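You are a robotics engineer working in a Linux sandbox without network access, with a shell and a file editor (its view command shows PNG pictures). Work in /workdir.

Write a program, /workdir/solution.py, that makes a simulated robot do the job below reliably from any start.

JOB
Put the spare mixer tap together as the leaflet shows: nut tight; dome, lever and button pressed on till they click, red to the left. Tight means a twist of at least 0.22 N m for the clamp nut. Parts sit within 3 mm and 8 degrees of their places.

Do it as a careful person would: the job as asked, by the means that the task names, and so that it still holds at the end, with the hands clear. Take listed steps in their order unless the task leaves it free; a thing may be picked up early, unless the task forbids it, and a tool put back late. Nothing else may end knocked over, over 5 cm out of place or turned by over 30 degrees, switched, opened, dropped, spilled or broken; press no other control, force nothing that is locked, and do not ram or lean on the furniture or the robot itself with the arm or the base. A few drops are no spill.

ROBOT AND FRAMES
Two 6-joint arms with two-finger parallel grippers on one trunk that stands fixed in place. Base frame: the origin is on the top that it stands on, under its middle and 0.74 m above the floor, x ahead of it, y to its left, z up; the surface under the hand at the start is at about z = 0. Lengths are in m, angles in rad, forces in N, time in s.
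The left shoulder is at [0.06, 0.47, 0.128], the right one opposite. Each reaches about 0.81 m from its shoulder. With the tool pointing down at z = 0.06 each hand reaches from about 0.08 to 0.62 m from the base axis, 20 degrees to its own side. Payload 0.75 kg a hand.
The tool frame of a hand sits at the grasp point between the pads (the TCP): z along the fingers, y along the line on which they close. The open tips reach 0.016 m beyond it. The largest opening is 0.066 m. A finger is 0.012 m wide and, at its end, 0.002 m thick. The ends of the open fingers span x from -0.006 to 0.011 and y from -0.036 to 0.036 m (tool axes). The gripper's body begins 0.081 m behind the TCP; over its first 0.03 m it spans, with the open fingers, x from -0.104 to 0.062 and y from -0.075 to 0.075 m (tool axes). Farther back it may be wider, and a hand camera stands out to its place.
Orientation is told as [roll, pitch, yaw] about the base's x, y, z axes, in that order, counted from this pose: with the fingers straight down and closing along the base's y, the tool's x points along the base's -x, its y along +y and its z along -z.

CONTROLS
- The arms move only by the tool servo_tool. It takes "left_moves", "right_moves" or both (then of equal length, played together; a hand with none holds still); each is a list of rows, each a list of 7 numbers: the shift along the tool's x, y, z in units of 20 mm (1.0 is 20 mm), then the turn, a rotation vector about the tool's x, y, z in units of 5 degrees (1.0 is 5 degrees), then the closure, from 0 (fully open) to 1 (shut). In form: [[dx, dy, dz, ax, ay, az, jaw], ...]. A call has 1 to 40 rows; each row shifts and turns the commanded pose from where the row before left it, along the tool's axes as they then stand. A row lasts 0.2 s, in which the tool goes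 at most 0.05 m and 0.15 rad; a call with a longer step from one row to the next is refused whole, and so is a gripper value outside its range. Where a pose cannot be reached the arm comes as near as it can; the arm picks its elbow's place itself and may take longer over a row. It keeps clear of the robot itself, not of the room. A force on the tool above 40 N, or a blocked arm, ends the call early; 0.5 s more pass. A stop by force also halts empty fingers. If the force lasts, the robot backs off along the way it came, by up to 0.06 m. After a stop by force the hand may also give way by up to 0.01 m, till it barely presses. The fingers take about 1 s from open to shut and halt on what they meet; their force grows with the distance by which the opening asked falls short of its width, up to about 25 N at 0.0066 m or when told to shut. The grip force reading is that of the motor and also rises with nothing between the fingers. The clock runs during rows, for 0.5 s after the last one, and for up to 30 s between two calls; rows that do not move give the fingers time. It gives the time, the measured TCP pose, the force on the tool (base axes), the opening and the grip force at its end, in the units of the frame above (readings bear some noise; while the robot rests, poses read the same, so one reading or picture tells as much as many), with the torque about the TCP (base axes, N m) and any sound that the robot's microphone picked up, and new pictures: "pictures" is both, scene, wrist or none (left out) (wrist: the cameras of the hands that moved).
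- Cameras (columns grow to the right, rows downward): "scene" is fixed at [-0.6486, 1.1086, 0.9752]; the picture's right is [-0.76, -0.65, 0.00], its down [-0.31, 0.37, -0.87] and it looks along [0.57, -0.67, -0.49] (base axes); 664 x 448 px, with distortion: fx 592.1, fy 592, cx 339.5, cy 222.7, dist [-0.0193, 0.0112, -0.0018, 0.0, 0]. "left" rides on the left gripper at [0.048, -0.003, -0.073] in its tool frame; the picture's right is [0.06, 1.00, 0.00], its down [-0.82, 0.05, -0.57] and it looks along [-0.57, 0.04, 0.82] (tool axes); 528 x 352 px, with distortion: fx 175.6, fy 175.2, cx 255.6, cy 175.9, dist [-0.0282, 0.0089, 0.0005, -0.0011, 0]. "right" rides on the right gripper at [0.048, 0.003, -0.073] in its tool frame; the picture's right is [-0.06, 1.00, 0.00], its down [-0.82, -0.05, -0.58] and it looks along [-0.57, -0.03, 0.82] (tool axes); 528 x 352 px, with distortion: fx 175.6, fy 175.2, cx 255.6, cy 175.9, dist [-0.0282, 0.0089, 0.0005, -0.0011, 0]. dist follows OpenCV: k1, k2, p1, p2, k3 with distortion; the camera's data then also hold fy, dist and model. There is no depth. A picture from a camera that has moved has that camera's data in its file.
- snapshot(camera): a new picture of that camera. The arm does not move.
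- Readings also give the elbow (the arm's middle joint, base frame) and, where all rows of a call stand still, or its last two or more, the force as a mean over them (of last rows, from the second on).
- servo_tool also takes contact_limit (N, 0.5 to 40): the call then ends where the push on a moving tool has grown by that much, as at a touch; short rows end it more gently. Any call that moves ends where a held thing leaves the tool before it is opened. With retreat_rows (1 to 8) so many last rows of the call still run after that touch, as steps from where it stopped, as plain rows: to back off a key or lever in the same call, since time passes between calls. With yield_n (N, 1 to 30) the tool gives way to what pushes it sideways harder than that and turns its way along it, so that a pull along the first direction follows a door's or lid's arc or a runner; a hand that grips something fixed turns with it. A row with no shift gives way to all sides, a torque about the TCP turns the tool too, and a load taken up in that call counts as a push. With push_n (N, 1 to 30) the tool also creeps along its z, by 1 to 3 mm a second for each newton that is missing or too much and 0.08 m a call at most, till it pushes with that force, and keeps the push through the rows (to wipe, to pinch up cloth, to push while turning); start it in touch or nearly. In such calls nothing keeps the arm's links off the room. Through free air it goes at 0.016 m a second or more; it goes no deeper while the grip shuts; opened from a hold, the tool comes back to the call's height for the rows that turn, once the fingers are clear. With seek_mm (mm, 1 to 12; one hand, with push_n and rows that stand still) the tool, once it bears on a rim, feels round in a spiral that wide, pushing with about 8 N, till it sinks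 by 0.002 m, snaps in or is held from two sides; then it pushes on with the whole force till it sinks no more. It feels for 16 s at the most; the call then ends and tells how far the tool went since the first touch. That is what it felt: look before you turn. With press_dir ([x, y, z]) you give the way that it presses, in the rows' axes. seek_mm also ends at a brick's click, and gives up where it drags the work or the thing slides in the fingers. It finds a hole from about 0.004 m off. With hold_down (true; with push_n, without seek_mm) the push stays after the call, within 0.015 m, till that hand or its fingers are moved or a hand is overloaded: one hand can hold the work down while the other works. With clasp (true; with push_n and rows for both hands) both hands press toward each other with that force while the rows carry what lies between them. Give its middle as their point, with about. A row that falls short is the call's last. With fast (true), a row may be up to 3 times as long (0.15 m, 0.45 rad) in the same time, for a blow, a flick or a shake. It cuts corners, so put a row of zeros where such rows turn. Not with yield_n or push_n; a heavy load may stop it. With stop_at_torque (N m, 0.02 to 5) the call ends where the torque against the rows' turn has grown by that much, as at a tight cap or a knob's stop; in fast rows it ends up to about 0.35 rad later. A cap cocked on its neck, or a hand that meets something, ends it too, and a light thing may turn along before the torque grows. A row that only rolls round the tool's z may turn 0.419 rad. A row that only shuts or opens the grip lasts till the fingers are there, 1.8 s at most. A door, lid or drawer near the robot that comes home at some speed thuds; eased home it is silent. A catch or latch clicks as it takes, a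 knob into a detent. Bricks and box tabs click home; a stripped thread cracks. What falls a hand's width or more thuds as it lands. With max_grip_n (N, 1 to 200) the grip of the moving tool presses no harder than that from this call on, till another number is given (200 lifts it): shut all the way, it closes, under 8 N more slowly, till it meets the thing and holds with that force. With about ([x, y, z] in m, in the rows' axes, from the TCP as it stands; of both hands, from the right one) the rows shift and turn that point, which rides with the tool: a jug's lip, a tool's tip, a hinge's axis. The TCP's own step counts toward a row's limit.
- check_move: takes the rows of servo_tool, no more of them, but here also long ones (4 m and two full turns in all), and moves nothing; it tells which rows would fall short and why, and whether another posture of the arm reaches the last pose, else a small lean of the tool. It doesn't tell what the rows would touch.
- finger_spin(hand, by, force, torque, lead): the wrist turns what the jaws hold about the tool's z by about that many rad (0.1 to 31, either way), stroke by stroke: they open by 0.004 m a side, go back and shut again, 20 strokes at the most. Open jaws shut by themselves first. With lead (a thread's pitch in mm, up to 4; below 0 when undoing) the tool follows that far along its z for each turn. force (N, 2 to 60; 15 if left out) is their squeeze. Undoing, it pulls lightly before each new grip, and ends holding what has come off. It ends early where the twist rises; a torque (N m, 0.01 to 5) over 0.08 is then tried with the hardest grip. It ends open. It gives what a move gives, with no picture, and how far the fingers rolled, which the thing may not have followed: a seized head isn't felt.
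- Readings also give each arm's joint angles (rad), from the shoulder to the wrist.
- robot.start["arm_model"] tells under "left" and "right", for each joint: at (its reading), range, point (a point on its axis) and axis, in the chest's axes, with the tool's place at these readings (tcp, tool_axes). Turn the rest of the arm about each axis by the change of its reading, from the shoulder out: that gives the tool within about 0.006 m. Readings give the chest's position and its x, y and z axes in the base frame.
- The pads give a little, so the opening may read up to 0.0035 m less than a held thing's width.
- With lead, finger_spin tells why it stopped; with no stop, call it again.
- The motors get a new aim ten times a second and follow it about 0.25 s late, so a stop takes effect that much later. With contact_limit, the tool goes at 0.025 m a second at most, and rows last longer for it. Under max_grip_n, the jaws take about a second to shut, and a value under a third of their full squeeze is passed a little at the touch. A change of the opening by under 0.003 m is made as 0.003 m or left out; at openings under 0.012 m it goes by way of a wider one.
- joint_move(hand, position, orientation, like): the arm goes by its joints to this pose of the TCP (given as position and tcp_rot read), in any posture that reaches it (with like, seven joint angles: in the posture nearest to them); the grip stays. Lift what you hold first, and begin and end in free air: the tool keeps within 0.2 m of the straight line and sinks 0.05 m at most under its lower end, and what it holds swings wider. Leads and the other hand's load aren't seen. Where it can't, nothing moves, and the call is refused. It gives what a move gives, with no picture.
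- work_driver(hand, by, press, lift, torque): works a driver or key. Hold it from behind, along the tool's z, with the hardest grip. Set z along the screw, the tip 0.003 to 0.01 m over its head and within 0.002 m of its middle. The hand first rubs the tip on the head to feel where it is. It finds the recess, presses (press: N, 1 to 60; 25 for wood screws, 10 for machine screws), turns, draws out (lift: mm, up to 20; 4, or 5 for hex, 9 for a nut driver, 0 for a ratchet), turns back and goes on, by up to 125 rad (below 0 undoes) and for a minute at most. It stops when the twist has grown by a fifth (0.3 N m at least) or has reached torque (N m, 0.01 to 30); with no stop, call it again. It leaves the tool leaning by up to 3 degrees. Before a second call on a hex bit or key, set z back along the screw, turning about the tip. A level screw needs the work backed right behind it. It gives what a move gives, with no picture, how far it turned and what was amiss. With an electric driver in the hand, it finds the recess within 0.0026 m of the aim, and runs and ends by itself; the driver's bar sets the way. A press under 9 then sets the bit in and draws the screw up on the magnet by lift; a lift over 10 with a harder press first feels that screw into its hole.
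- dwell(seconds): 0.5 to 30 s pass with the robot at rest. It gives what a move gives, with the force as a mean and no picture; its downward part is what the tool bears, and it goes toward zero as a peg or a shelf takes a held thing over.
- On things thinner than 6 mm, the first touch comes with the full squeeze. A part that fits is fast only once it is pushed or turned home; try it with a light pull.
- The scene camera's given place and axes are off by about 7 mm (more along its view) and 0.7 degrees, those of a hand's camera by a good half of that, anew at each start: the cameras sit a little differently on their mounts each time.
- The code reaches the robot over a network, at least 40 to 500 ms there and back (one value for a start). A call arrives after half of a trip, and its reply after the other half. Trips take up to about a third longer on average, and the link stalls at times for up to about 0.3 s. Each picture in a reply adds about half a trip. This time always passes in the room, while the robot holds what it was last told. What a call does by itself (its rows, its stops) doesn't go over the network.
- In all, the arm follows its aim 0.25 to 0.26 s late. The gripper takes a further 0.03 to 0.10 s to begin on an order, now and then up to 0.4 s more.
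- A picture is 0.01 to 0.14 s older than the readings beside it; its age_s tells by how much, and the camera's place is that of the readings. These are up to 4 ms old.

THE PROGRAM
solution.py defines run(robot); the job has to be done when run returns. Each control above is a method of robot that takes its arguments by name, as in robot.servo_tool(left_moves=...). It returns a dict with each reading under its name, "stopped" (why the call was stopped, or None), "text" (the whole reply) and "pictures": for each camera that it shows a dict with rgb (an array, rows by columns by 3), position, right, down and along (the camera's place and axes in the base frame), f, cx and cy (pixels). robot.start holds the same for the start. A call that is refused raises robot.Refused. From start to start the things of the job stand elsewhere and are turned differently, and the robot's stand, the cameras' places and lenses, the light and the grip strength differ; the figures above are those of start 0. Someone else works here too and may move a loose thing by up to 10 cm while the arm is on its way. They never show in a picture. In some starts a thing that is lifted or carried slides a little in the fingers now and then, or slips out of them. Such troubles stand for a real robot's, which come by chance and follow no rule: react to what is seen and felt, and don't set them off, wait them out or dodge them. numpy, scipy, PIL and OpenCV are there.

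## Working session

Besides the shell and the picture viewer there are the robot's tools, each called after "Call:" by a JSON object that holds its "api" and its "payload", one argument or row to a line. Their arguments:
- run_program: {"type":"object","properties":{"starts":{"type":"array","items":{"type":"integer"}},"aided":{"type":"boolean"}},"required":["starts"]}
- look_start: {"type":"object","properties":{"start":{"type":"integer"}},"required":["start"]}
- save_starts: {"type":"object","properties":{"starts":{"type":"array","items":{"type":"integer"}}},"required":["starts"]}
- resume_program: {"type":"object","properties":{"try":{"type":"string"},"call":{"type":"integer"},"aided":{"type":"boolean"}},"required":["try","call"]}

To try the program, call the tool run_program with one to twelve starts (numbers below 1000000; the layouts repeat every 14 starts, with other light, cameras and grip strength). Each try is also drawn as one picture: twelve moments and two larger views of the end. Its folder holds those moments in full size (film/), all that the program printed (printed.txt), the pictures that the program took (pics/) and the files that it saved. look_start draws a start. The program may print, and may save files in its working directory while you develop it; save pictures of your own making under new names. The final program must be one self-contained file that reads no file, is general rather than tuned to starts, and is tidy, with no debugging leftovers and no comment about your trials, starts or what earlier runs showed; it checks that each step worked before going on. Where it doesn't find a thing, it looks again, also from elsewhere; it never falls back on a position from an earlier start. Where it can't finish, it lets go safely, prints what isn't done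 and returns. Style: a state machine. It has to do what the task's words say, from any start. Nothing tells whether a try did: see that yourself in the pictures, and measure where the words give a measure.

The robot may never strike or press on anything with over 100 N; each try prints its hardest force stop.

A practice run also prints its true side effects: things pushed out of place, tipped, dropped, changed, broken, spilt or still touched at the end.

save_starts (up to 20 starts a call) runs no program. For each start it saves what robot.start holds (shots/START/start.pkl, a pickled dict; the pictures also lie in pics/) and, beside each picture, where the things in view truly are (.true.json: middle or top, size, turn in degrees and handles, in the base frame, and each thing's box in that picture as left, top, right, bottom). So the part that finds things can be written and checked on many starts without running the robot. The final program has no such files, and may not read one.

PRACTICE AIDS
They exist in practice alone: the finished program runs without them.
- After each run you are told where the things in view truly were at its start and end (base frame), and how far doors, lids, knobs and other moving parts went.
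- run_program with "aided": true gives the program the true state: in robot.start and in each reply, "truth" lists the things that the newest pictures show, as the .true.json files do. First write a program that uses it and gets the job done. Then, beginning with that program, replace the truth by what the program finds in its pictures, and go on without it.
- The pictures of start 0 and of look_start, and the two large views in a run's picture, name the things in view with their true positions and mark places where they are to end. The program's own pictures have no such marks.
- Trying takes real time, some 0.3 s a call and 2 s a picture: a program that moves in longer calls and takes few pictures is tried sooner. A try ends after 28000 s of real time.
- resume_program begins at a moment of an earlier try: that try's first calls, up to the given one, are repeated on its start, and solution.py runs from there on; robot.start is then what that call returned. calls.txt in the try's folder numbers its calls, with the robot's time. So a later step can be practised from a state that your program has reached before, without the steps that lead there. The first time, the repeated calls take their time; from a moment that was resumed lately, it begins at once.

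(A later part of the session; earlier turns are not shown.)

```bash
cd /workdir && ls && cat build.sh && cat src/a_geom.py src/b_shapes.py src/c_shot.py src/d_belief.py
```

```text
an1.py
ba1.py
ba2.py
base.py
build.sh
crop.py
dev.py
e1.py
e2.py
e3.py
ef.py
em.py
fing.py
fitp.py
kin.py
kp.py
lagp.py
mk.sh
mont.py
ov.py
pics
plot.py
runs
shots
sol.py
solution.py
src
start0
sysid.py
t1.py
t2.py
t3.py
t4.py
v
x1.py
x2.py
x3.py
x4.py
y.py
y038.py
#!/bin/bash
# build.sh [extra files]: sol.py = library, solution.py = library + extras
cat /workdir/src/*.py > /workdir/sol.py
cat /workdir/sol.py "$@" > /workdir/solution.py
"""Puts the spare mixer tap together.

The hand cameras follow the outlines of the parts.  One Kalman filter holds where the parts are and how far
each arm truly is from its readings, and all moves are planned in these true places.  A state machine takes
part after part through: find, pick, line up, put on, fasten, check.

Lengths are in mm and angles in rad; poses are 4 x 4 matrices.  In a part's own frame z is up, the origin
is the middle of its foot, and the front of the tap lies toward -y.
"""
from dataclasses import dataclass, field
from enum import Enum, auto
from functools import cached_property

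import cv2
import numpy as np
from scipy.spatial.transform import Rotation


# ---------------------------------------------------------------- geometry

UP = np.array([0.0, 0.0, 1.0])
FINGERS_DOWN = np.diag([-1.0, 1.0, -1.0])


def rotation(vector):
    return cv2.Rodrigues(np.array(vector, float))[0]


def rotation_vector(matrix):
    return Rotation.from_matrix(matrix).as_rotvec()


def pose(position=(0, 0, 0), axes=np.eye(3)):
    result = np.eye(4)
    result[:3, :3], result[:3, 3] = axes, position
    return result


def turned(yaw):
    return pose(axes=rotation(UP * yaw))


def raised(frame, height):
    return pose(UP * height) @ frame


def nudge(step):
    """The pose of a small shift and turn, given as six numbers."""
    return pose(step[:3], rotation(step[3:]))


def difference(goal, frame):
    """The shift and turn, in base axes, that lead from a frame to a goal."""
    return np.r_[goal[:3, 3] - frame[:3, 3], rotation_vector(goal[:3, :3] @ frame[:3, :3].T)]


def inverse(frame):
    return pose(-frame[:3, :3].T @ frame[:3, 3], frame[:3, :3].T)


def placed(frame, points):
    return np.asarray(points, float) @ frame[:3, :3].T + frame[:3, 3]


def twist_map(frame):
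    """Maps a nudge of a frame to a twist about the base's origin."""
    result = np.zeros((6, 6))
    result[:3, :3] = result[3:, 3:] = frame[:3, :3]
    result[:3, 3:] = np.cross(frame[:3, 3], frame[:3, :3].T).T
    return result


def yaw_of(frame):
    return np.arctan2(frame[1, 0] - frame[0, 1], frame[0, 0] + frame[1, 1])


def tilt_of(frame):
    return np.arccos(np.clip(frame[2, 2], -1, 1))


def wrap(angle):
    return (angle + np.pi) % (2 * np.pi) - np.pi


def heading(yaw):
    return np.array([np.cos(yaw), np.sin(yaw), 0.0])


def unit(vectors):
    return vectors / (np.linalg.norm(vectors, axis=-1, keepdims=True) + 1e-12)


def tool_axes(yaw, lean):
    """Fingers down, leaning their tips toward the heading yaw and closing across it."""
    return rotation(UP * yaw) @ rotation([0, -lean, 0]) @ FINGERS_DOWN


# ---------------------------------------------------------------- shapes

@dataclass
class Edge:
    """Points on an edge.  Seen from outside, the material lies to the left of the tangents."""
    points: np.ndarray
    tangents: np.ndarray
    look: str
    facing: np.ndarray = None       # if given, a point counts only where this vector is toward the eye

    def moved(self, frame):
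        return Edge(placed(frame, self.points), self.tangents @ frame[:3, :3].T, self.look)


@dataclass
class Tube:
    """A solid round its frame's z.  It hides what is behind it; with a look, its flanks are edges."""
    inner: float
    outer: float
    bottom: float
    top: float
    look: str = None
    frame: np.ndarray = field(default_factory=pose)

    def flanks(self, eye):
        eye = placed(inverse(self.frame), eye)
        distance = np.hypot(eye[0], eye[1])
        if self.look is None or distance < self.outer + 2:
            return []
        toward, half = np.arctan2(eye[1], eye[0]), np.arccos(self.outer / distance)
        edges = []
        for side in (-1, 1):
            foot = self.outer * heading(toward + side * half)
            ends = placed(self.frame, [foot + UP * self.bottom, foot + UP * self.top][::side])
            edges.append(line(*ends, self.look))
        return edges

    def hides(self, points, eye, margin):
        back = inverse(self.frame)
        points = placed(back, points)
        rays = placed(back, eye) - points + 1e-9
        a = (self.bottom - margin - points[:, 2]) / rays[:, 2]
        b = (self.top + margin - points[:, 2]) / rays[:, 2]
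        enter, leave = np.maximum(np.minimum(a, b), 0), np.minimum(np.maximum(a, b), 1)
        nearest = np.clip(-(points[:, :2] * rays[:, :2]).sum(1) / (rays[:, :2] ** 2).sum(1), enter, leave)
        radii = [np.linalg.norm(points[:, :2] + t[:, None] * rays[:, :2], axis=1) for t in (nearest, enter, leave)]
        return (leave > enter) & (radii[0] < self.outer + margin) & (np.maximum(*radii[1:]) > self.inner - margin)


@dataclass
class Shape:
    edges: list
    tubes: list = ()

    def outline(self, eye):
        """Points, tangents, looks and edge numbers of what an eye in the shape's frame can see of it."""
        edges = self.edges + [edge for tube in self.tubes for edge in tube.flanks(eye)]
        points = np.vstack([edge.points for edge in edges])
        number = np.repeat(np.arange(len(edges)), [len(edge.points) for edge in edges])
        seen = np.concatenate([np.ones(len(edge.points), bool) if edge.facing is None
                               else (edge.facing * (eye - edge.points)).sum(1) > 0 for edge in edges])
        for tube in self.tubes:
            seen &= ~tube.hides(points, eye, -0.3)
        looks = np.array([edge.look for edge in edges])[number]
        return points[seen], np.vstack([edge.tangents for edge in edges])[seen], looks[seen], number[seen]


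def circle(radius, z, look, side=0, gap=0.0):
    """A negative radius makes a hole's edge.  side 1 keeps the near half and -1 the far half; gap leaves the front out."""
    count = int(np.clip(1.7 * abs(radius), 20, 44))
    angles = (np.arange(count) + 0.5) * 2 * np.pi / count
    angles = angles[np.abs(wrap(angles + np.pi / 2)) > gap]
    outward = np.c_[np.cos(angles), np.sin(angles), 0 * angles]
    return Edge(abs(radius) * outward + UP * z, np.sign(radius) * np.cross(UP, outward), look,
                side * outward if side else None)


def line(start, end, look, facing=None):
    start, end = np.array(start, float), np.array(end, float)
    count = int(np.clip(np.linalg.norm(end - start) / 3, 3, 22))
    share = (np.arange(count)[:, None] + 1) / (count + 1)
    return Edge(start + share * (end - start), np.tile(unit(end - start), (count, 1)), look,
                None if facing is None else np.tile(facing, (count, 1)))


def polyline(corners, look, facing=None):
    return [line(start, end, look, facing) for start, end in zip(corners, corners[1:])]


def rectangle(half_x, half_y, z, look, side=0, corner=0.0):
    edges = []
    for quarter in range(4):
        outward, along = heading(quarter * np.pi / 2), heading((quarter + 1) * np.pi / 2)
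        out, half = (half_y, half_x - corner) if quarter % 2 else (half_x, half_y - corner)
        middle = out * outward + UP * z
        edges.append(line(middle - half * along, middle + half * along, look, side * outward if side else None))
    return edges


def bar(radius, start, end, look=None):
    """A round bar that lies in the plane x = 0."""
    along = unit(np.subtract(end, start))
    axes = np.column_stack([[1, 0, 0], np.cross(along, [1, 0, 0]), along])
    return Tube(0, radius, 0, np.linalg.norm(np.subtract(end, start)), look, pose(start, axes))


BOARD_TOP, BODY_TOP = 30.0, 108.0

BODY = Shape([circle(20.8, 106.3, "any", -1, gap=0.25), circle(-18.05, BODY_TOP, "any", gap=0.25),
              circle(20.7, 31.2, "any"), circle(20.6, 55.5, "line"), circle(20.6, 83.6, "line"),
              line([3.5, -20.5, 88], [3.5, -20.5, 106], "any"), line([-3.5, -20.5, 88], [-3.5, -20.5, 106], "any"),
              *rectangle(89.7, 69.7, BOARD_TOP, "any")],
             [Tube(18.05, 20.7, BOARD_TOP, 106.5, "any")])
TRAY = Shape(rectangle(99.2, 139.2, 11, "hue", -1, 15) + rectangle(96.9, 136.9, 1.5, "hue", 1, 15))
SEAL = Shape([circle(27.6, 4, "dark", -1), circle(27.6, 0, "dark", 1), circle(-21.2, 4, "dark", 1), circle(-21.2, 0, "dark", -1)],
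             [Tube(21.2, 27.5, 0, 4)])
PLINTH = Shape([circle(27.6, 10, "any"), circle(-21.4, 10, "any")], [Tube(21.5, 27.5, 0, 10)])
RING = Shape([circle(26.4, 4.8, "light"), circle(-21.2, 4.8, "light")], [Tube(21.3, 26.3, 0, 4.8)])
SPOUT = Shape([circle(26.4, 40, "any"), circle(-21.1, 40, "any"), circle(26.4, 0, "any", 1),
               circle(11.1, 54, "any").moved(pose((0, -139.5, 0)))],
              [Tube(21.1, 26.4, 0, 40, "any"), bar(7.4, (0, -32, 22.4), (0, -126, 45.7), "any"),
               Tube(0, 11, 22, 54, frame=pose((0, -139.5, 0)))])
CARTRIDGE = Shape([circle(17.4, 37, "blue"), circle(17.2, 1, "blue", 1), circle(12, 50, "light"),
                   circle(-12, 37, "blue", 1), *rectangle(4.4, 4.4, 64, "light"),
                   *polyline([(-2.8, -19.5, 36), (-2.8, -19.5, 17), (2.8, -19.5, 17), (2.8, -19.5, 36)], "light", (0, -1, 0))],
                  [Tube(0, 17.2, 0, 37, "blue"), Tube(0, 12, 37, 50), Tube(0, 4.4, 50, 64)])
NUT = Shape([circle(24.1, 16, "any", -1), circle(-12.4, 16, "any"), circle(27.2, 0, "any", 1)],
            [Tube(12.5, 24, 0, 16), Tube(12.5, 27, 0, 3)])
DOME = Shape([circle(-12.5, 22, "any"), circle(28.2, 14, "any")], [Tube(12.7, 28, 0, 14), Tube(12.7, 18, 14, 21)])
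LEVER = Shape([circle(7.1, 27.5, "light"), circle(21.4, 18.3, "any", gap=0.5), circle(18, 23, "any"),
               *polyline([(-7.7, -25, 18.5), (-7.7, -86, 26.8), (7.7, -86, 26.8), (7.7, -25, 18.5)], "any")],
              [Tube(0, 21.4, 0, 18.3), Tube(0, 18, 18.3, 23), Tube(0, 7, 23, 27.5)])
BUTTON = Shape([circle(9.75, 11, "dark"), circle(12.05, 10, "light", -1), line([0, 9, 11], [0, -9, 11], "blue")],
               [Tube(0, 12, 0, 10)])


# ---------------------------------------------------------------- pictures

# The edge of a finger as a hand camera sees it: tool axes, with y counted from the pad's face.
FINGER = np.array([(15.23, 17.79, -20.0), (8.03, 0.42, 17.5), (-1.67, -0.12, 16.07), (-22.8, 5.77, -41.92)])
STEP = 0.5      # pixels between the samples of a profile across an edge


def finger_corners(opening):
    right = FINGER + [0, opening / 2, 0]
    return right, (right * [1, -1, 1])[::-1]


def sample(image, spots):
    spots = spots.astype(np.float32)
    return cv2.remap(image, spots[..., 0], spots[..., 1], cv2.INTER_LINEAR, borderMode=cv2.BORDER_REPLICATE)


class Shot:
    """One picture of a hand camera."""

    def __init__(self, hand, picture):
        self.hand = hand
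        self.rgb = picture["rgb"]
        self.focal = np.array([picture["f"], picture["fy"]]) * 0.994
        self.middle = np.array([picture["cx"], picture["cy"]])
        self.distortion = picture["dist"]
        self.image = cv2.GaussianBlur(self.rgb.astype(np.float32), (0, 0), 0.7)
        logs = np.log(self.image + 12)
        self.hue = 150 * (logs - logs.mean(2, keepdims=True))

    def pixels(self, points):
        """Where points, given in the camera's frame, appear."""
        depth = np.maximum(points[..., 2], 1.0)
        x, y = points[..., 0] / depth, points[..., 1] / depth
        square = np.minimum(x * x + y * y, 6)
        k1, k2, p1, p2, _ = self.distortion
        gain = 1 + k1 * square + k2 * square * square
        bent = np.stack([x * gain + 2 * p1 * x * y + p2 * (square + 2 * x * x),
                         y * gain + 2 * p2 * x * y + p1 * (square + 2 * y * y)], -1)
        return bent * self.focal + self.middle

    @cached_property
    def free(self):
        """Mask of the pixels that show neither the fingers nor the picture's border."""
        mask = np.ones(self.rgb.shape[:2], np.uint8)
        for corners in finger_corners(self.hand.opening):
            a, b, c, d = self.pixels(placed(inverse(self.hand.mount()), corners))
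            wedge = [b, c, c + 600 * unit(d - c), b + 600 * unit(a - b)]
            cv2.fillConvexPoly(mask, np.round(wedge).astype(np.int32), 0)
        return cv2.erode(mask, np.ones((7, 7), np.uint8), borderValue=0)

    def shows(self, spots):
        index = np.clip(np.round(spots), 0, np.array(self.free.shape[::-1]) - 1).astype(int)
        return self.free[index[..., 1], index[..., 0]] > 0

    def profiles(self, spots, inward, looks, reach):
        """How strong an edge of the wanted look is, from -reach to reach pixels across each spot."""
        offsets = np.arange(-reach - 2, reach + 2 + STEP / 2, STEP)
        across = spots[:, None] + offsets[:, None] * inward[:, None]
        along = inward[:, None, ::-1] * [1, -1]
        colour, hue = (sum(sample(image, across + k * along) for k in (-1, 0, 1)) / 3
                       for image in (self.image, self.hue))
        rise, hue_rise = ((values[:, 6:-2] - values[:, 2:-6]) / 2 for values in (colour, hue))
        size, light = np.linalg.norm(rise, axis=2), colour.sum(2) / 1.7
        agrees = {"any": True, "light": rise[..., 1:].sum(2) > 0, "dark": rise.sum(2) < 0,
                  "blue": hue_rise[..., 2] > hue_rise[..., 0]}
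        strength = {look: size * sign for look, sign in agrees.items()}
        strength["hue"] = np.linalg.norm(hue_rise, axis=2)
        strength["line"] = np.maximum(np.minimum(light[:, :-8], light[:, 8:]) - light[:, 4:-4], 0)
        return np.array([strength[look][row] for row, look in enumerate(looks)])


def nearest_peaks(profiles, expected, width):
    """Offset and strength of the edge that each profile has near the expected offset."""
    before, here, after = profiles[:, :-2], profiles[:, 1:-1], profiles[:, 2:]
    offsets = (np.arange(here.shape[1]) - (here.shape[1] - 1) / 2) * STEP
    offsets = offsets + STEP * np.clip(0.5 * (after - before) / (2 * here - before - after + 1e-6), -1, 1)
    here = here * ((here >= before) & (here > after))
    best = (np.sqrt(here) * np.exp(-0.5 * ((offsets - expected[:, None]) / width) ** 2)).argmax(1)
    rows = np.arange(len(profiles))
    return offsets[rows, best], here[rows, best]


def best_guess(profiles, jacobian, covariance):
    """The likely step that brings most points of an outline onto edges, by a random search that narrows."""
    random = np.random.default_rng(0)
    values, vectors = np.linalg.eigh(covariance)
    root = vectors * np.sqrt(np.maximum(values, 0))
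    motion = (jacobian @ root / STEP).astype(np.float32)
    crest = profiles / (profiles + 8)
    crest = (crest - cv2.GaussianBlur(crest, (25, 1), 6)).astype(np.float32)
    values, vectors = np.linalg.eigh(motion.T @ motion / len(motion))
    guesses = 1.3 * random.normal(size=(2400, 6))
    rows = np.arange(len(profiles))
    for blur in (3.0, 2.0, 1.2, 0.8):
        table = cv2.GaussianBlur(crest, (13, 1), blur)
        columns = np.clip(guesses @ motion.T + table.shape[1] / 2, 0, table.shape[1] - 1).astype(int)
        score = table[rows, columns].sum(1) - 0.12 * (guesses ** 2).sum(1)
        best = guesses[np.argsort(-score)[:40]]
        spread = vectors * np.minimum(0.6 * blur / np.sqrt(np.maximum(values, 1e-9)), 0.15 * blur)
        guesses = np.vstack([best, np.repeat(best, 30, 0) + random.normal(size=(1200, 6)) @ spread.T])
    return root @ best[0]


# ---------------------------------------------------------------- what is believed

class Belief:
    """Mean and covariance of all errors: those of the arms and of the things' places."""

    SIZE = 160

    def __init__(self):
        self.mean, self.cov, self.used = np.zeros(self.SIZE), np.zeros((self.SIZE, self.SIZE)), 0

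    def add(self, sigmas):
        slot = slice(self.used, self.used + len(sigmas))
        self.used = slot.stop
        self.reset(slot, sigmas)
        return slot

    def reset(self, slot, sigmas):
        self.mean[slot] = self.cov[slot] = self.cov[:, slot] = 0
        self.loosen(slot, sigmas)

    def loosen(self, slot, sigmas):
        self.cov[slot, slot] += np.diag(np.square(sigmas))

    def fade(self, slot, keep, sigmas):
        self.mean[slot] *= keep
        self.cov[slot] *= keep
        self.cov[:, slot] *= keep
        self.loosen(slot, np.sqrt(1 - keep ** 2) * np.array(sigmas))

    def gain(self, jacobian, information):
        spread = self.cov @ jacobian.T
        return spread @ np.linalg.inv(np.eye(len(jacobian)) + information @ jacobian @ spread)

    def narrow(self, jacobian, information):
        self.cov -= self.gain(jacobian, information) @ information @ jacobian @ self.cov
        self.cov = (self.cov + self.cov.T) / 2

    def measure(self, jacobian, surprise, sigmas):
        information = np.diag(1 / np.square(sigmas))
        self.mean += self.gain(jacobian, information) @ information @ surprise
        self.narrow(jacobian, information)


def doubt(across, height=None, tilt=0.0, yaw=0.0):
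    """Standard deviations of a pose."""
    return np.array([across, across, across if height is None else height, tilt, tilt, yaw])


class Thing:
    """Something with a shape that lies on the table, or rides on a hand or on another thing."""

    def __init__(self, belief, name, shape):
        self.belief, self.name, self.shape = belief, name, shape
        self.slot = belief.add(np.zeros(6))
        self.parent = self.base = None

    @property
    def known(self):
        return self.base is not None

    def put(self, base, sigmas, parent=None):
        self.base, self.parent = base, parent
        self.belief.reset(self.slot, sigmas)

    def loosen(self, sigmas):
        self.belief.loosen(self.slot, sigmas)

    def local(self):
        return self.base @ nudge(self.belief.mean[self.slot])

    def pose(self):
        return self.parent.pose() @ self.local() if self.parent else self.local()

    def jacobian(self):
        result = self.parent.jacobian() if self.parent else np.zeros((6, Belief.SIZE))
        result[:, self.slot] += twist_map(self.pose())
        return result

    def hand_over(self, parent, sigmas):
        """Lets the thing ride on another parent from where it is now."""
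        frame, jacobian = self.pose(), self.jacobian()
        if parent:
            jacobian = jacobian - parent.jacobian()
        change = np.eye(Belief.SIZE)
        change[self.slot] = np.linalg.solve(twist_map(frame), jacobian)
        self.belief.cov = change @ self.belief.cov @ change.T
        self.belief.mean[self.slot] = 0
        self.base, self.parent = inverse(parent.pose()) @ frame if parent else frame, parent
        self.loosen(sigmas)
```

```bash
cd /workdir && cat src/e_hand.py src/e_move.py src/f_track.py
```

```text
# ---------------------------------------------------------------- arms

JOINTS = [0, 1, 3, 4, 5, 6]
WIDEST = 66.0


class Chain:
    """An arm as its readings tell it."""

    def __init__(self, start, side):
        model, chest = start["arm_model"][side], np.array(start["chest position"])
        self.rest = np.array(model["at"])[JOINTS]
        self.points = 1000 * (np.array(model["point"])[JOINTS] + chest)
        self.axes = unit(np.array(model["axis"])[JOINTS])
        self.tool = pose(1000 * (model["tcp"] + chest), Rotation.from_matrix(np.transpose(model["tool_axes"])).as_matrix())
        self.limits = np.array(model["range"])[JOINTS] + [0.12, -0.12]
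        self.limits[2, 0] = 0.42

    def forward(self, joints):
        """The tool's pose, and a point on each joint's axis with that axis."""
        turn, shift, points, axes = np.eye(3), np.zeros(3), [], []
        for point, axis, angle in zip(self.points, self.axes, joints - self.rest):
            point, axis = turn @ point + shift, turn @ axis
            step = rotation(axis * angle)
            turn, shift = step @ turn, step @ (shift - point) + point
            points.append(point)
            axes.append(axis)
        return pose(shift, turn) @ self.tool, np.array(points), np.array(axes)

    def solve(self, goal, joints):
        """Joint angles near the given ones that bring the tool to the goal, or None."""
        scale = np.array([1, 1, 1, 300, 300, 300])
        for _ in range(40):
            tool, points, axes = self.forward(joints)
            error = difference(goal, tool) * scale
            if np.abs(error).max() < 1e-3:
                return joints
            jacobian = np.vstack([np.cross(axes, tool[:3, 3] - points).T, 300 * axes.T])
            step = np.linalg.solve(jacobian.T @ jacobian + np.eye(6), jacobian.T @ error)
            joints = joints + step * min(1, 0.4 / np.abs(step).max())
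        return None

    def loads(self, joints):
        """A rough measure, in N m, of the arm's weight on each joint."""
        tool, points, axes = self.forward(joints)
        middles = (points[1] + points[2]) / 2, (points[2] + points[4]) / 2, (points[4] + tool[:3, 3]) / 2
        return sum(0.0085 * (np.cross(UP, middle - points) * axes).sum(1) * (np.arange(6) <= last)
                   for middle, last in zip(middles, (1, 2, 5)))


class Arm:
    """Where a hand and its camera truly are."""

    WANDER = np.array([0.8, 0.8, 0.8, 0.004, 0.004, 0.004])

    def __init__(self, start, side, belief):
        self.side, self.belief = side, belief
        self.sign = 1 if side == "left" else -1
        self.chain = Chain(start, side)
        self.offset, self.sag = belief.add([0.03] * 6), belief.add([0.012] * 6)
        self.stand, self.wander = belief.add(doubt(3, 3, 0.006, 0.006)), belief.add(self.WANDER)
        self.mounting = belief.add([4, 3, 4.5, 0.004, 0.004, 0.004])
        s = self.sign
        axes = np.transpose([(0.0599 * s, 0.9982, 0), (-0.8167, 0.0489 * s, -0.575), (-0.5739, 0.0346 * s, 0.8182)])
        self.drawn_mount = pose((47.6, -2.8 * s, -73.5), Rotation.from_matrix(axes).as_matrix())
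        self.joints = self.chain.rest
        self.read(start)

    def read(self, reply):
        axes = Rotation.from_euler("xyz", reply[self.side + "_tcp_rot"]).as_matrix() @ FINGERS_DOWN
        self.reading = pose(1000 * np.array(reply[self.side + "_position"]), axes)
        self.opening = 1000 * reply[self.side + "_grip_width"]
        coarse = np.array(reply[self.side + "_joint angles"])[JOINTS]
        joints = self.chain.solve(self.reading, coarse)
        joints = coarse if joints is None else joints
        self.belief.fade(self.wander, np.exp(-np.linalg.norm(joints - self.joints) / 1.5 - 0.002), self.WANDER)
        self.joints, self.loads = joints, self.chain.loads(joints)

    def bent(self, joints, loads):
        return joints + self.belief.mean[self.offset] + self.belief.mean[self.sag] * loads

    def footing(self):
        shoulder = pose(self.chain.points[1])
        return shoulder @ nudge(self.belief.mean[self.stand]) @ inverse(shoulder)

    def pose(self):
        tool = self.chain.forward(self.bent(self.joints, self.loads))[0]
        return self.footing() @ tool @ nudge(self.belief.mean[self.wander])

    def jacobian(self):
        _, points, axes = self.chain.forward(self.bent(self.joints, self.loads))
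        result = np.zeros((6, Belief.SIZE))
        result[:, self.offset] = np.vstack([np.cross(points, axes).T, axes.T])
        result[:, self.sag] = result[:, self.offset] * self.loads
        result[:, self.stand] = twist_map(pose(self.chain.points[1]))
        result[:, self.wander] = twist_map(self.pose())
        return result

    def mount(self):
        error = self.belief.mean[self.mounting]
        return pose(self.drawn_mount[:3, 3] + error[:3], rotation(error[3:]) @ self.drawn_mount[:3, :3])

    def camera(self):
        return self.pose() @ self.mount()

    def camera_jacobian(self):
        result = self.jacobian()
        result[:, self.mounting] = twist_map(self.pose() @ pose(self.mount()[:3, 3]))
        return result

    def joints_for(self, goal, joints):
        """The readings, near the given ones, at which the tool is truly at the goal; None if out of reach."""
        wanted = inverse(self.footing()) @ goal @ inverse(nudge(self.belief.mean[self.wander]))
        bent = self.chain.solve(wanted, joints)
        if bent is None:
            return None
        joints = bent
        for _ in range(3):
            joints = joints + bent - self.bent(joints, self.chain.loads(joints))
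        inside = (joints > self.chain.limits[:, 0]) & (joints < self.chain.limits[:, 1])
        return joints if inside.all() else None

    def outward(self, point):
        """The heading from the shoulder to a point."""
        return np.arctan2(*(point - self.chain.points[1])[1::-1])

    def posture(self, goal):
        """As joints_for, from any posture."""
        outward, yaw = self.outward(goal[:3, 3]), np.arctan2(-goal[0, 1], goal[1, 1])
        seed = np.array([-self.sign * outward, 0.1, 1.6, 0, 1.4, self.sign * wrap(yaw - outward)])
        return self.joints_for(goal, seed)


class Trouble(Exception):
    """A step did not go as planned."""


class Hand(Arm):
    """Moves an arm in true places, making up for the friction in its joints."""

    def __init__(self, robot, side, belief):
        super().__init__(robot.start, side, belief)
        self.robot = robot
        self.command, self.slack, self.jaw = self.reading, self.joints, 0.0
        self.play = np.zeros((2, 6))
        self.heard = ""

    def call(self, control, **arguments):
        reply = getattr(self.robot, control)(**arguments)
        self.read(reply)
        self.heard += reply["text"]
        if "now the measured" in reply["text"]:
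            self.command, self.slack = self.reading, self.joints + self.friction(self.joints)[0]
        return reply

    def send(self, commands, **options):
        """Plays commanded joint angles as rows.  Returns the last reply."""
        rows, ends, last = [], [], self.command
        for command in commands:
            step = difference(self.chain.forward(command)[0], last)
            count = int(max(np.linalg.norm(step[:3]) / 45, np.linalg.norm(step[3:]) / 0.14)) + 1
            for _ in range(count):
                back = last[:3, :3].T / count
                rows.append([*map(float, back @ step[:3] / 20), *map(float, np.degrees(back @ step[3:]) / 5), self.jaw])
                last = pose(last[:3, 3] + step[:3] / count, rotation(step[3:] / count) @ last[:3, :3])
                ends.append(last)
        for first in range(0, len(rows), 40):
            self.command = ends[first:first + 40][-1]
            reply = self.call("servo_tool", **{self.side + "_moves": rows[first:first + 40]}, **options)
            if reply["stopped"]:
                break
        return reply

    def shot(self):
        return Shot(self, self.send([self.slack], pictures="wrist")["pictures"][self.side])

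    def path(self, start, end, pace):
        """Joint angles along a straight line, in steps of about pace that start and end gently."""
        first, last = self.chain.forward(start)[0][:3, 3], self.chain.forward(end)[0][:3, 3]
        count = int(1.3 * max(np.linalg.norm(last - first) / pace, np.abs(end - start).max() / 0.13)) + 1
        shares = np.arange(1, count + 1) / count
        path = []
        for share in (shares + 0.5 - 0.5 * np.cos(np.pi * shares)) / 2:
            between = start + share * (end - start)
            joints = self.chain.solve(pose(first + share * (last - first), self.chain.forward(between)[0][:3, :3]), between)
            path.append(between if joints is None or joints[2] < 0.35 else joints)
        return path

    def friction(self, joints):
        """The middle and half the width of the band in which a command leaves shoulder and elbow at rest."""
        _, shoulder, elbow = self.chain.loads(joints)[:3]
        return (np.array([0, 11 - 2.35 * shoulder, 22 - 6.8 * elbow, 0, 0, 0]) / 1000,
                np.array([2.2, 7.5 + 1.6 * abs(shoulder), 7, 3.5, 3.5, 3.5]) / 1000)

    def aim(self, goal):
        joints = self.posture(goal)
        if joints is None:
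            raise Trouble(f"a pose is out of the {self.side} hand's reach")
        return joints

    def move(self, *goals, pace=30.0, onward=False):
        """Takes the tool through true poses to within a few mm, and leaves its joints slack."""
        path = [self.joints]
        for goal in goals:
            path += self.path(path[-1], self.aim(goal), pace)
        bias = onward * (self.slack - self.joints - self.friction(self.joints)[0])
        commands, lead = [], np.zeros(6)
        for before, joints in zip(path, path[1:]):
            (middle, half), step = self.friction(joints), joints - before
            lead = lead + (np.sign(step) * half - lead) * (1 - np.exp(-np.abs(step) / 0.003))
            commands.append(joints + middle + bias + lead)
        self.slack = path[-1] + middle + bias
        self.play[:] = 0
        return not self.send(commands + [commands[-1], self.slack])["stopped"]

    def levers(self):
        """How the TCP shifts with each joint."""
        tool, points, axes = self.chain.forward(self.joints)
        return np.cross(axes, tool[:3, 3] - points).T

    def trim(self, offset, joints=(0, 1, 4), rows=1, learn=0.8):
        """Shifts the tool a little with three joints alone, learning how much play each has."""
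        joints = list(joints)
        levers, before = self.levers()[:, joints], self.reading[:3, 3]
        wanted = np.linalg.solve(levers, offset)
        way = np.sign(wanted) * (np.abs(wanted) * np.linalg.norm(levers, axis=0) > 0.15)
        side = (way > 0).astype(int)
        pulse = self.slack.copy()
        pulse[joints] += way * (np.abs(wanted) + self.friction(self.joints)[1][joints] + self.play[side, joints])
        self.send([pulse] * rows)
        moved = np.linalg.solve(levers, self.reading[:3, 3] - before)
        self.slack = self.slack.copy()
        self.slack[joints] += moved
        self.play[side, joints] += learn * way * (wanted - moved)

    def lead(self):
        """How far the command lies below the place at which it would leave the tool slack."""
        slack = self.chain.forward(self.joints + self.friction(self.joints)[0])[0]
        return slack[2, 3] - self.command[2, 3]

    def grip(self, opening, force=200):
        self.jaw = float(np.clip(1 - opening / WIDEST, 0, 1))
        self.send([self.slack], max_grip_n=force)


# ---------------------------------------------------------------- following outlines

class Outline:
    """A thing's edges as a picture should show them, and how they move when the thing does."""

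    def __init__(self, thing, shot, others):
        camera, frame = shot.hand.camera(), thing.pose()
        to_camera = inverse(camera) @ frame
        points, tangents, looks, number = thing.shape.outline(inverse(to_camera)[:3, 3])
        self.possible = len(points)
        near = placed(to_camera, points)
        spots = shot.pixels(near)
        seen = shot.shows(spots) & (near[:, 2] > 25)
        for other in others:
            if other is not thing and other.known and other.shape.tubes and seen.any():
                to_other = inverse(other.pose())
                inside, eye = placed(to_other @ frame, points), placed(to_other, camera[:3, 3])
                for tube in other.shape.tubes:
                    seen &= ~tube.hides(inside, eye, 0.5 if other.parent is not thing.parent else -0.2)
        self.points, self.spots, self.looks, self.number = points[seen], spots[seen], looks[seen], number[seen]
        self.tangents = tangents[seen]
        slopes = np.stack([shot.pixels(near[seen] + 0.01 * axis) - self.spots for axis in to_camera[:3, :3].T], 1) / 0.01
        self.inward = unit(np.einsum("nk,nki->ni", self.tangents, slopes))[:, ::-1] * [1, -1]
        pull = np.einsum("nki,ni->nk", slopes, self.inward)
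        self.motion = np.c_[pull, np.cross(self.points, pull)]
        self.jacobian = np.linalg.solve(twist_map(frame), thing.jacobian() - shot.hand.camera_jacobian())


def normal_equations(motion, offsets, weights, number):
    """Least squares in which each edge may lie a little to one side as a whole."""
    information, pull = motion.T @ (motion * weights[:, None]), motion.T @ (weights * offsets)
    for edge in np.unique(number):
        w = weights * (number == edge)
        common, total = motion.T @ w, w.sum() + 1 / 0.25 ** 2
        information -= np.outer(common, common) / total
        pull -= common * (w @ offsets) / total
    return information, pull


def track(thing, shot, others, least=0.45):
    """Fits a thing's outline to a picture.  Returns the share of it that was found, or None if it is out of view.

    The belief takes the fit over only if that share is at least the given one."""
    belief = thing.belief
    prior = belief.mean.copy()
    for turn, width in enumerate((1.8, 1.3, 1.0)):
        outline = Outline(thing, shot, others)
        if len(outline.spots) < 14:
            belief.mean = prior
            return None
        motion, jacobian = outline.motion, outline.jacobian
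        covariance = jacobian @ belief.cov @ jacobian.T
        spread = np.sqrt(np.maximum(((motion @ covariance) * motion).sum(1), 0)).max() if turn == 0 else 0
        profiles = shot.profiles(outline.spots, outline.inward, outline.looks, int(min(3 * spread + 4, 45)))
        step = best_guess(profiles, motion, covariance) if spread > 0.7 else np.zeros(6)
        offsets, strength = nearest_peaks(profiles, motion @ step, width)
        drift = jacobian @ (prior - belief.mean)
        for _ in range(3):
            found = strength ** 2 / (strength ** 2 + 5.0 ** 2) / (1 + ((offsets - motion @ step) / (0.55 * width)) ** 2) ** 2
            information, pull = normal_equations(motion, offsets, found / 0.45 ** 2, outline.number)
            change = belief.gain(jacobian, information) @ (pull - information @ drift)
            step = drift + jacobian @ change
        belief.mean = prior + change
    share = np.mean((strength > 3) & (np.abs(offsets - motion @ step) < 0.8))
    if share >= least:
        belief.narrow(jacobian, information)
    else:
        belief.mean = prior
    return share


def calibrate(shot):
    """Finds how the camera sits on its hand from the outline of the open fingers."""
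    hand, belief = shot.hand, shot.hand.belief
    edges = [line(a, b, "dark") for corners in finger_corners(hand.opening) for a, b in zip(corners, corners[1:])]
    points, tangents = np.vstack([e.points for e in edges]), np.vstack([e.tangents for e in edges])
    shade = np.log(np.minimum(shot.image.max(2), 110) + 10)

    def project():
        to_camera = inverse(hand.mount())
        spots = shot.pixels(placed(to_camera, points))
        slopes = np.stack([shot.pixels(placed(to_camera, points + 0.01 * axis)) - spots for axis in np.eye(3)], 1) / 0.01
        return spots, slopes, unit(np.einsum("nk,nki->ni", tangents, slopes))[:, ::-1] * [1, -1]

    prior = belief.mean.copy()
    shift = belief.mean[hand.mounting][:3]
    for span in (14, 3):
        spots, slopes, inward = project()
        grid = np.stack(np.meshgrid(*[np.linspace(-span, span, 17)] * 3), -1).reshape(-1, 3)
        moved = spots - np.einsum("gk,nki->gni", grid, slopes)
        contrast = np.clip(sample(shade, moved - 2 * inward) - sample(shade, moved + 2 * inward), 0, 0.7)
        shift += grid[contrast.mean(1).argmax()]
    jacobian = np.eye(Belief.SIZE)[hand.mounting]
    for width in (2.0, 1.2, 1.0):
        spots, slopes, inward = project()
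        pull = -np.einsum("nki,ni->nk", slopes, inward)
        motion = np.c_[pull, np.cross(points - hand.mount()[:3, 3], pull)]
        offsets, strength = nearest_peaks(shot.profiles(spots, inward, ["dark"] * len(spots), 4), 0 * spots[:, 0], width)
        weights = (strength > 5) / (1 + (offsets / (0.55 * width)) ** 2) ** 2 / 0.6 ** 2
        information = motion.T @ (motion * weights[:, None])
        surprise = motion.T @ (weights * offsets) - information @ jacobian @ (prior - belief.mean)
        belief.mean = prior + belief.gain(jacobian, information) @ surprise
    belief.narrow(jacobian, information)
    return np.mean(np.abs(offsets) < 0.8)
```

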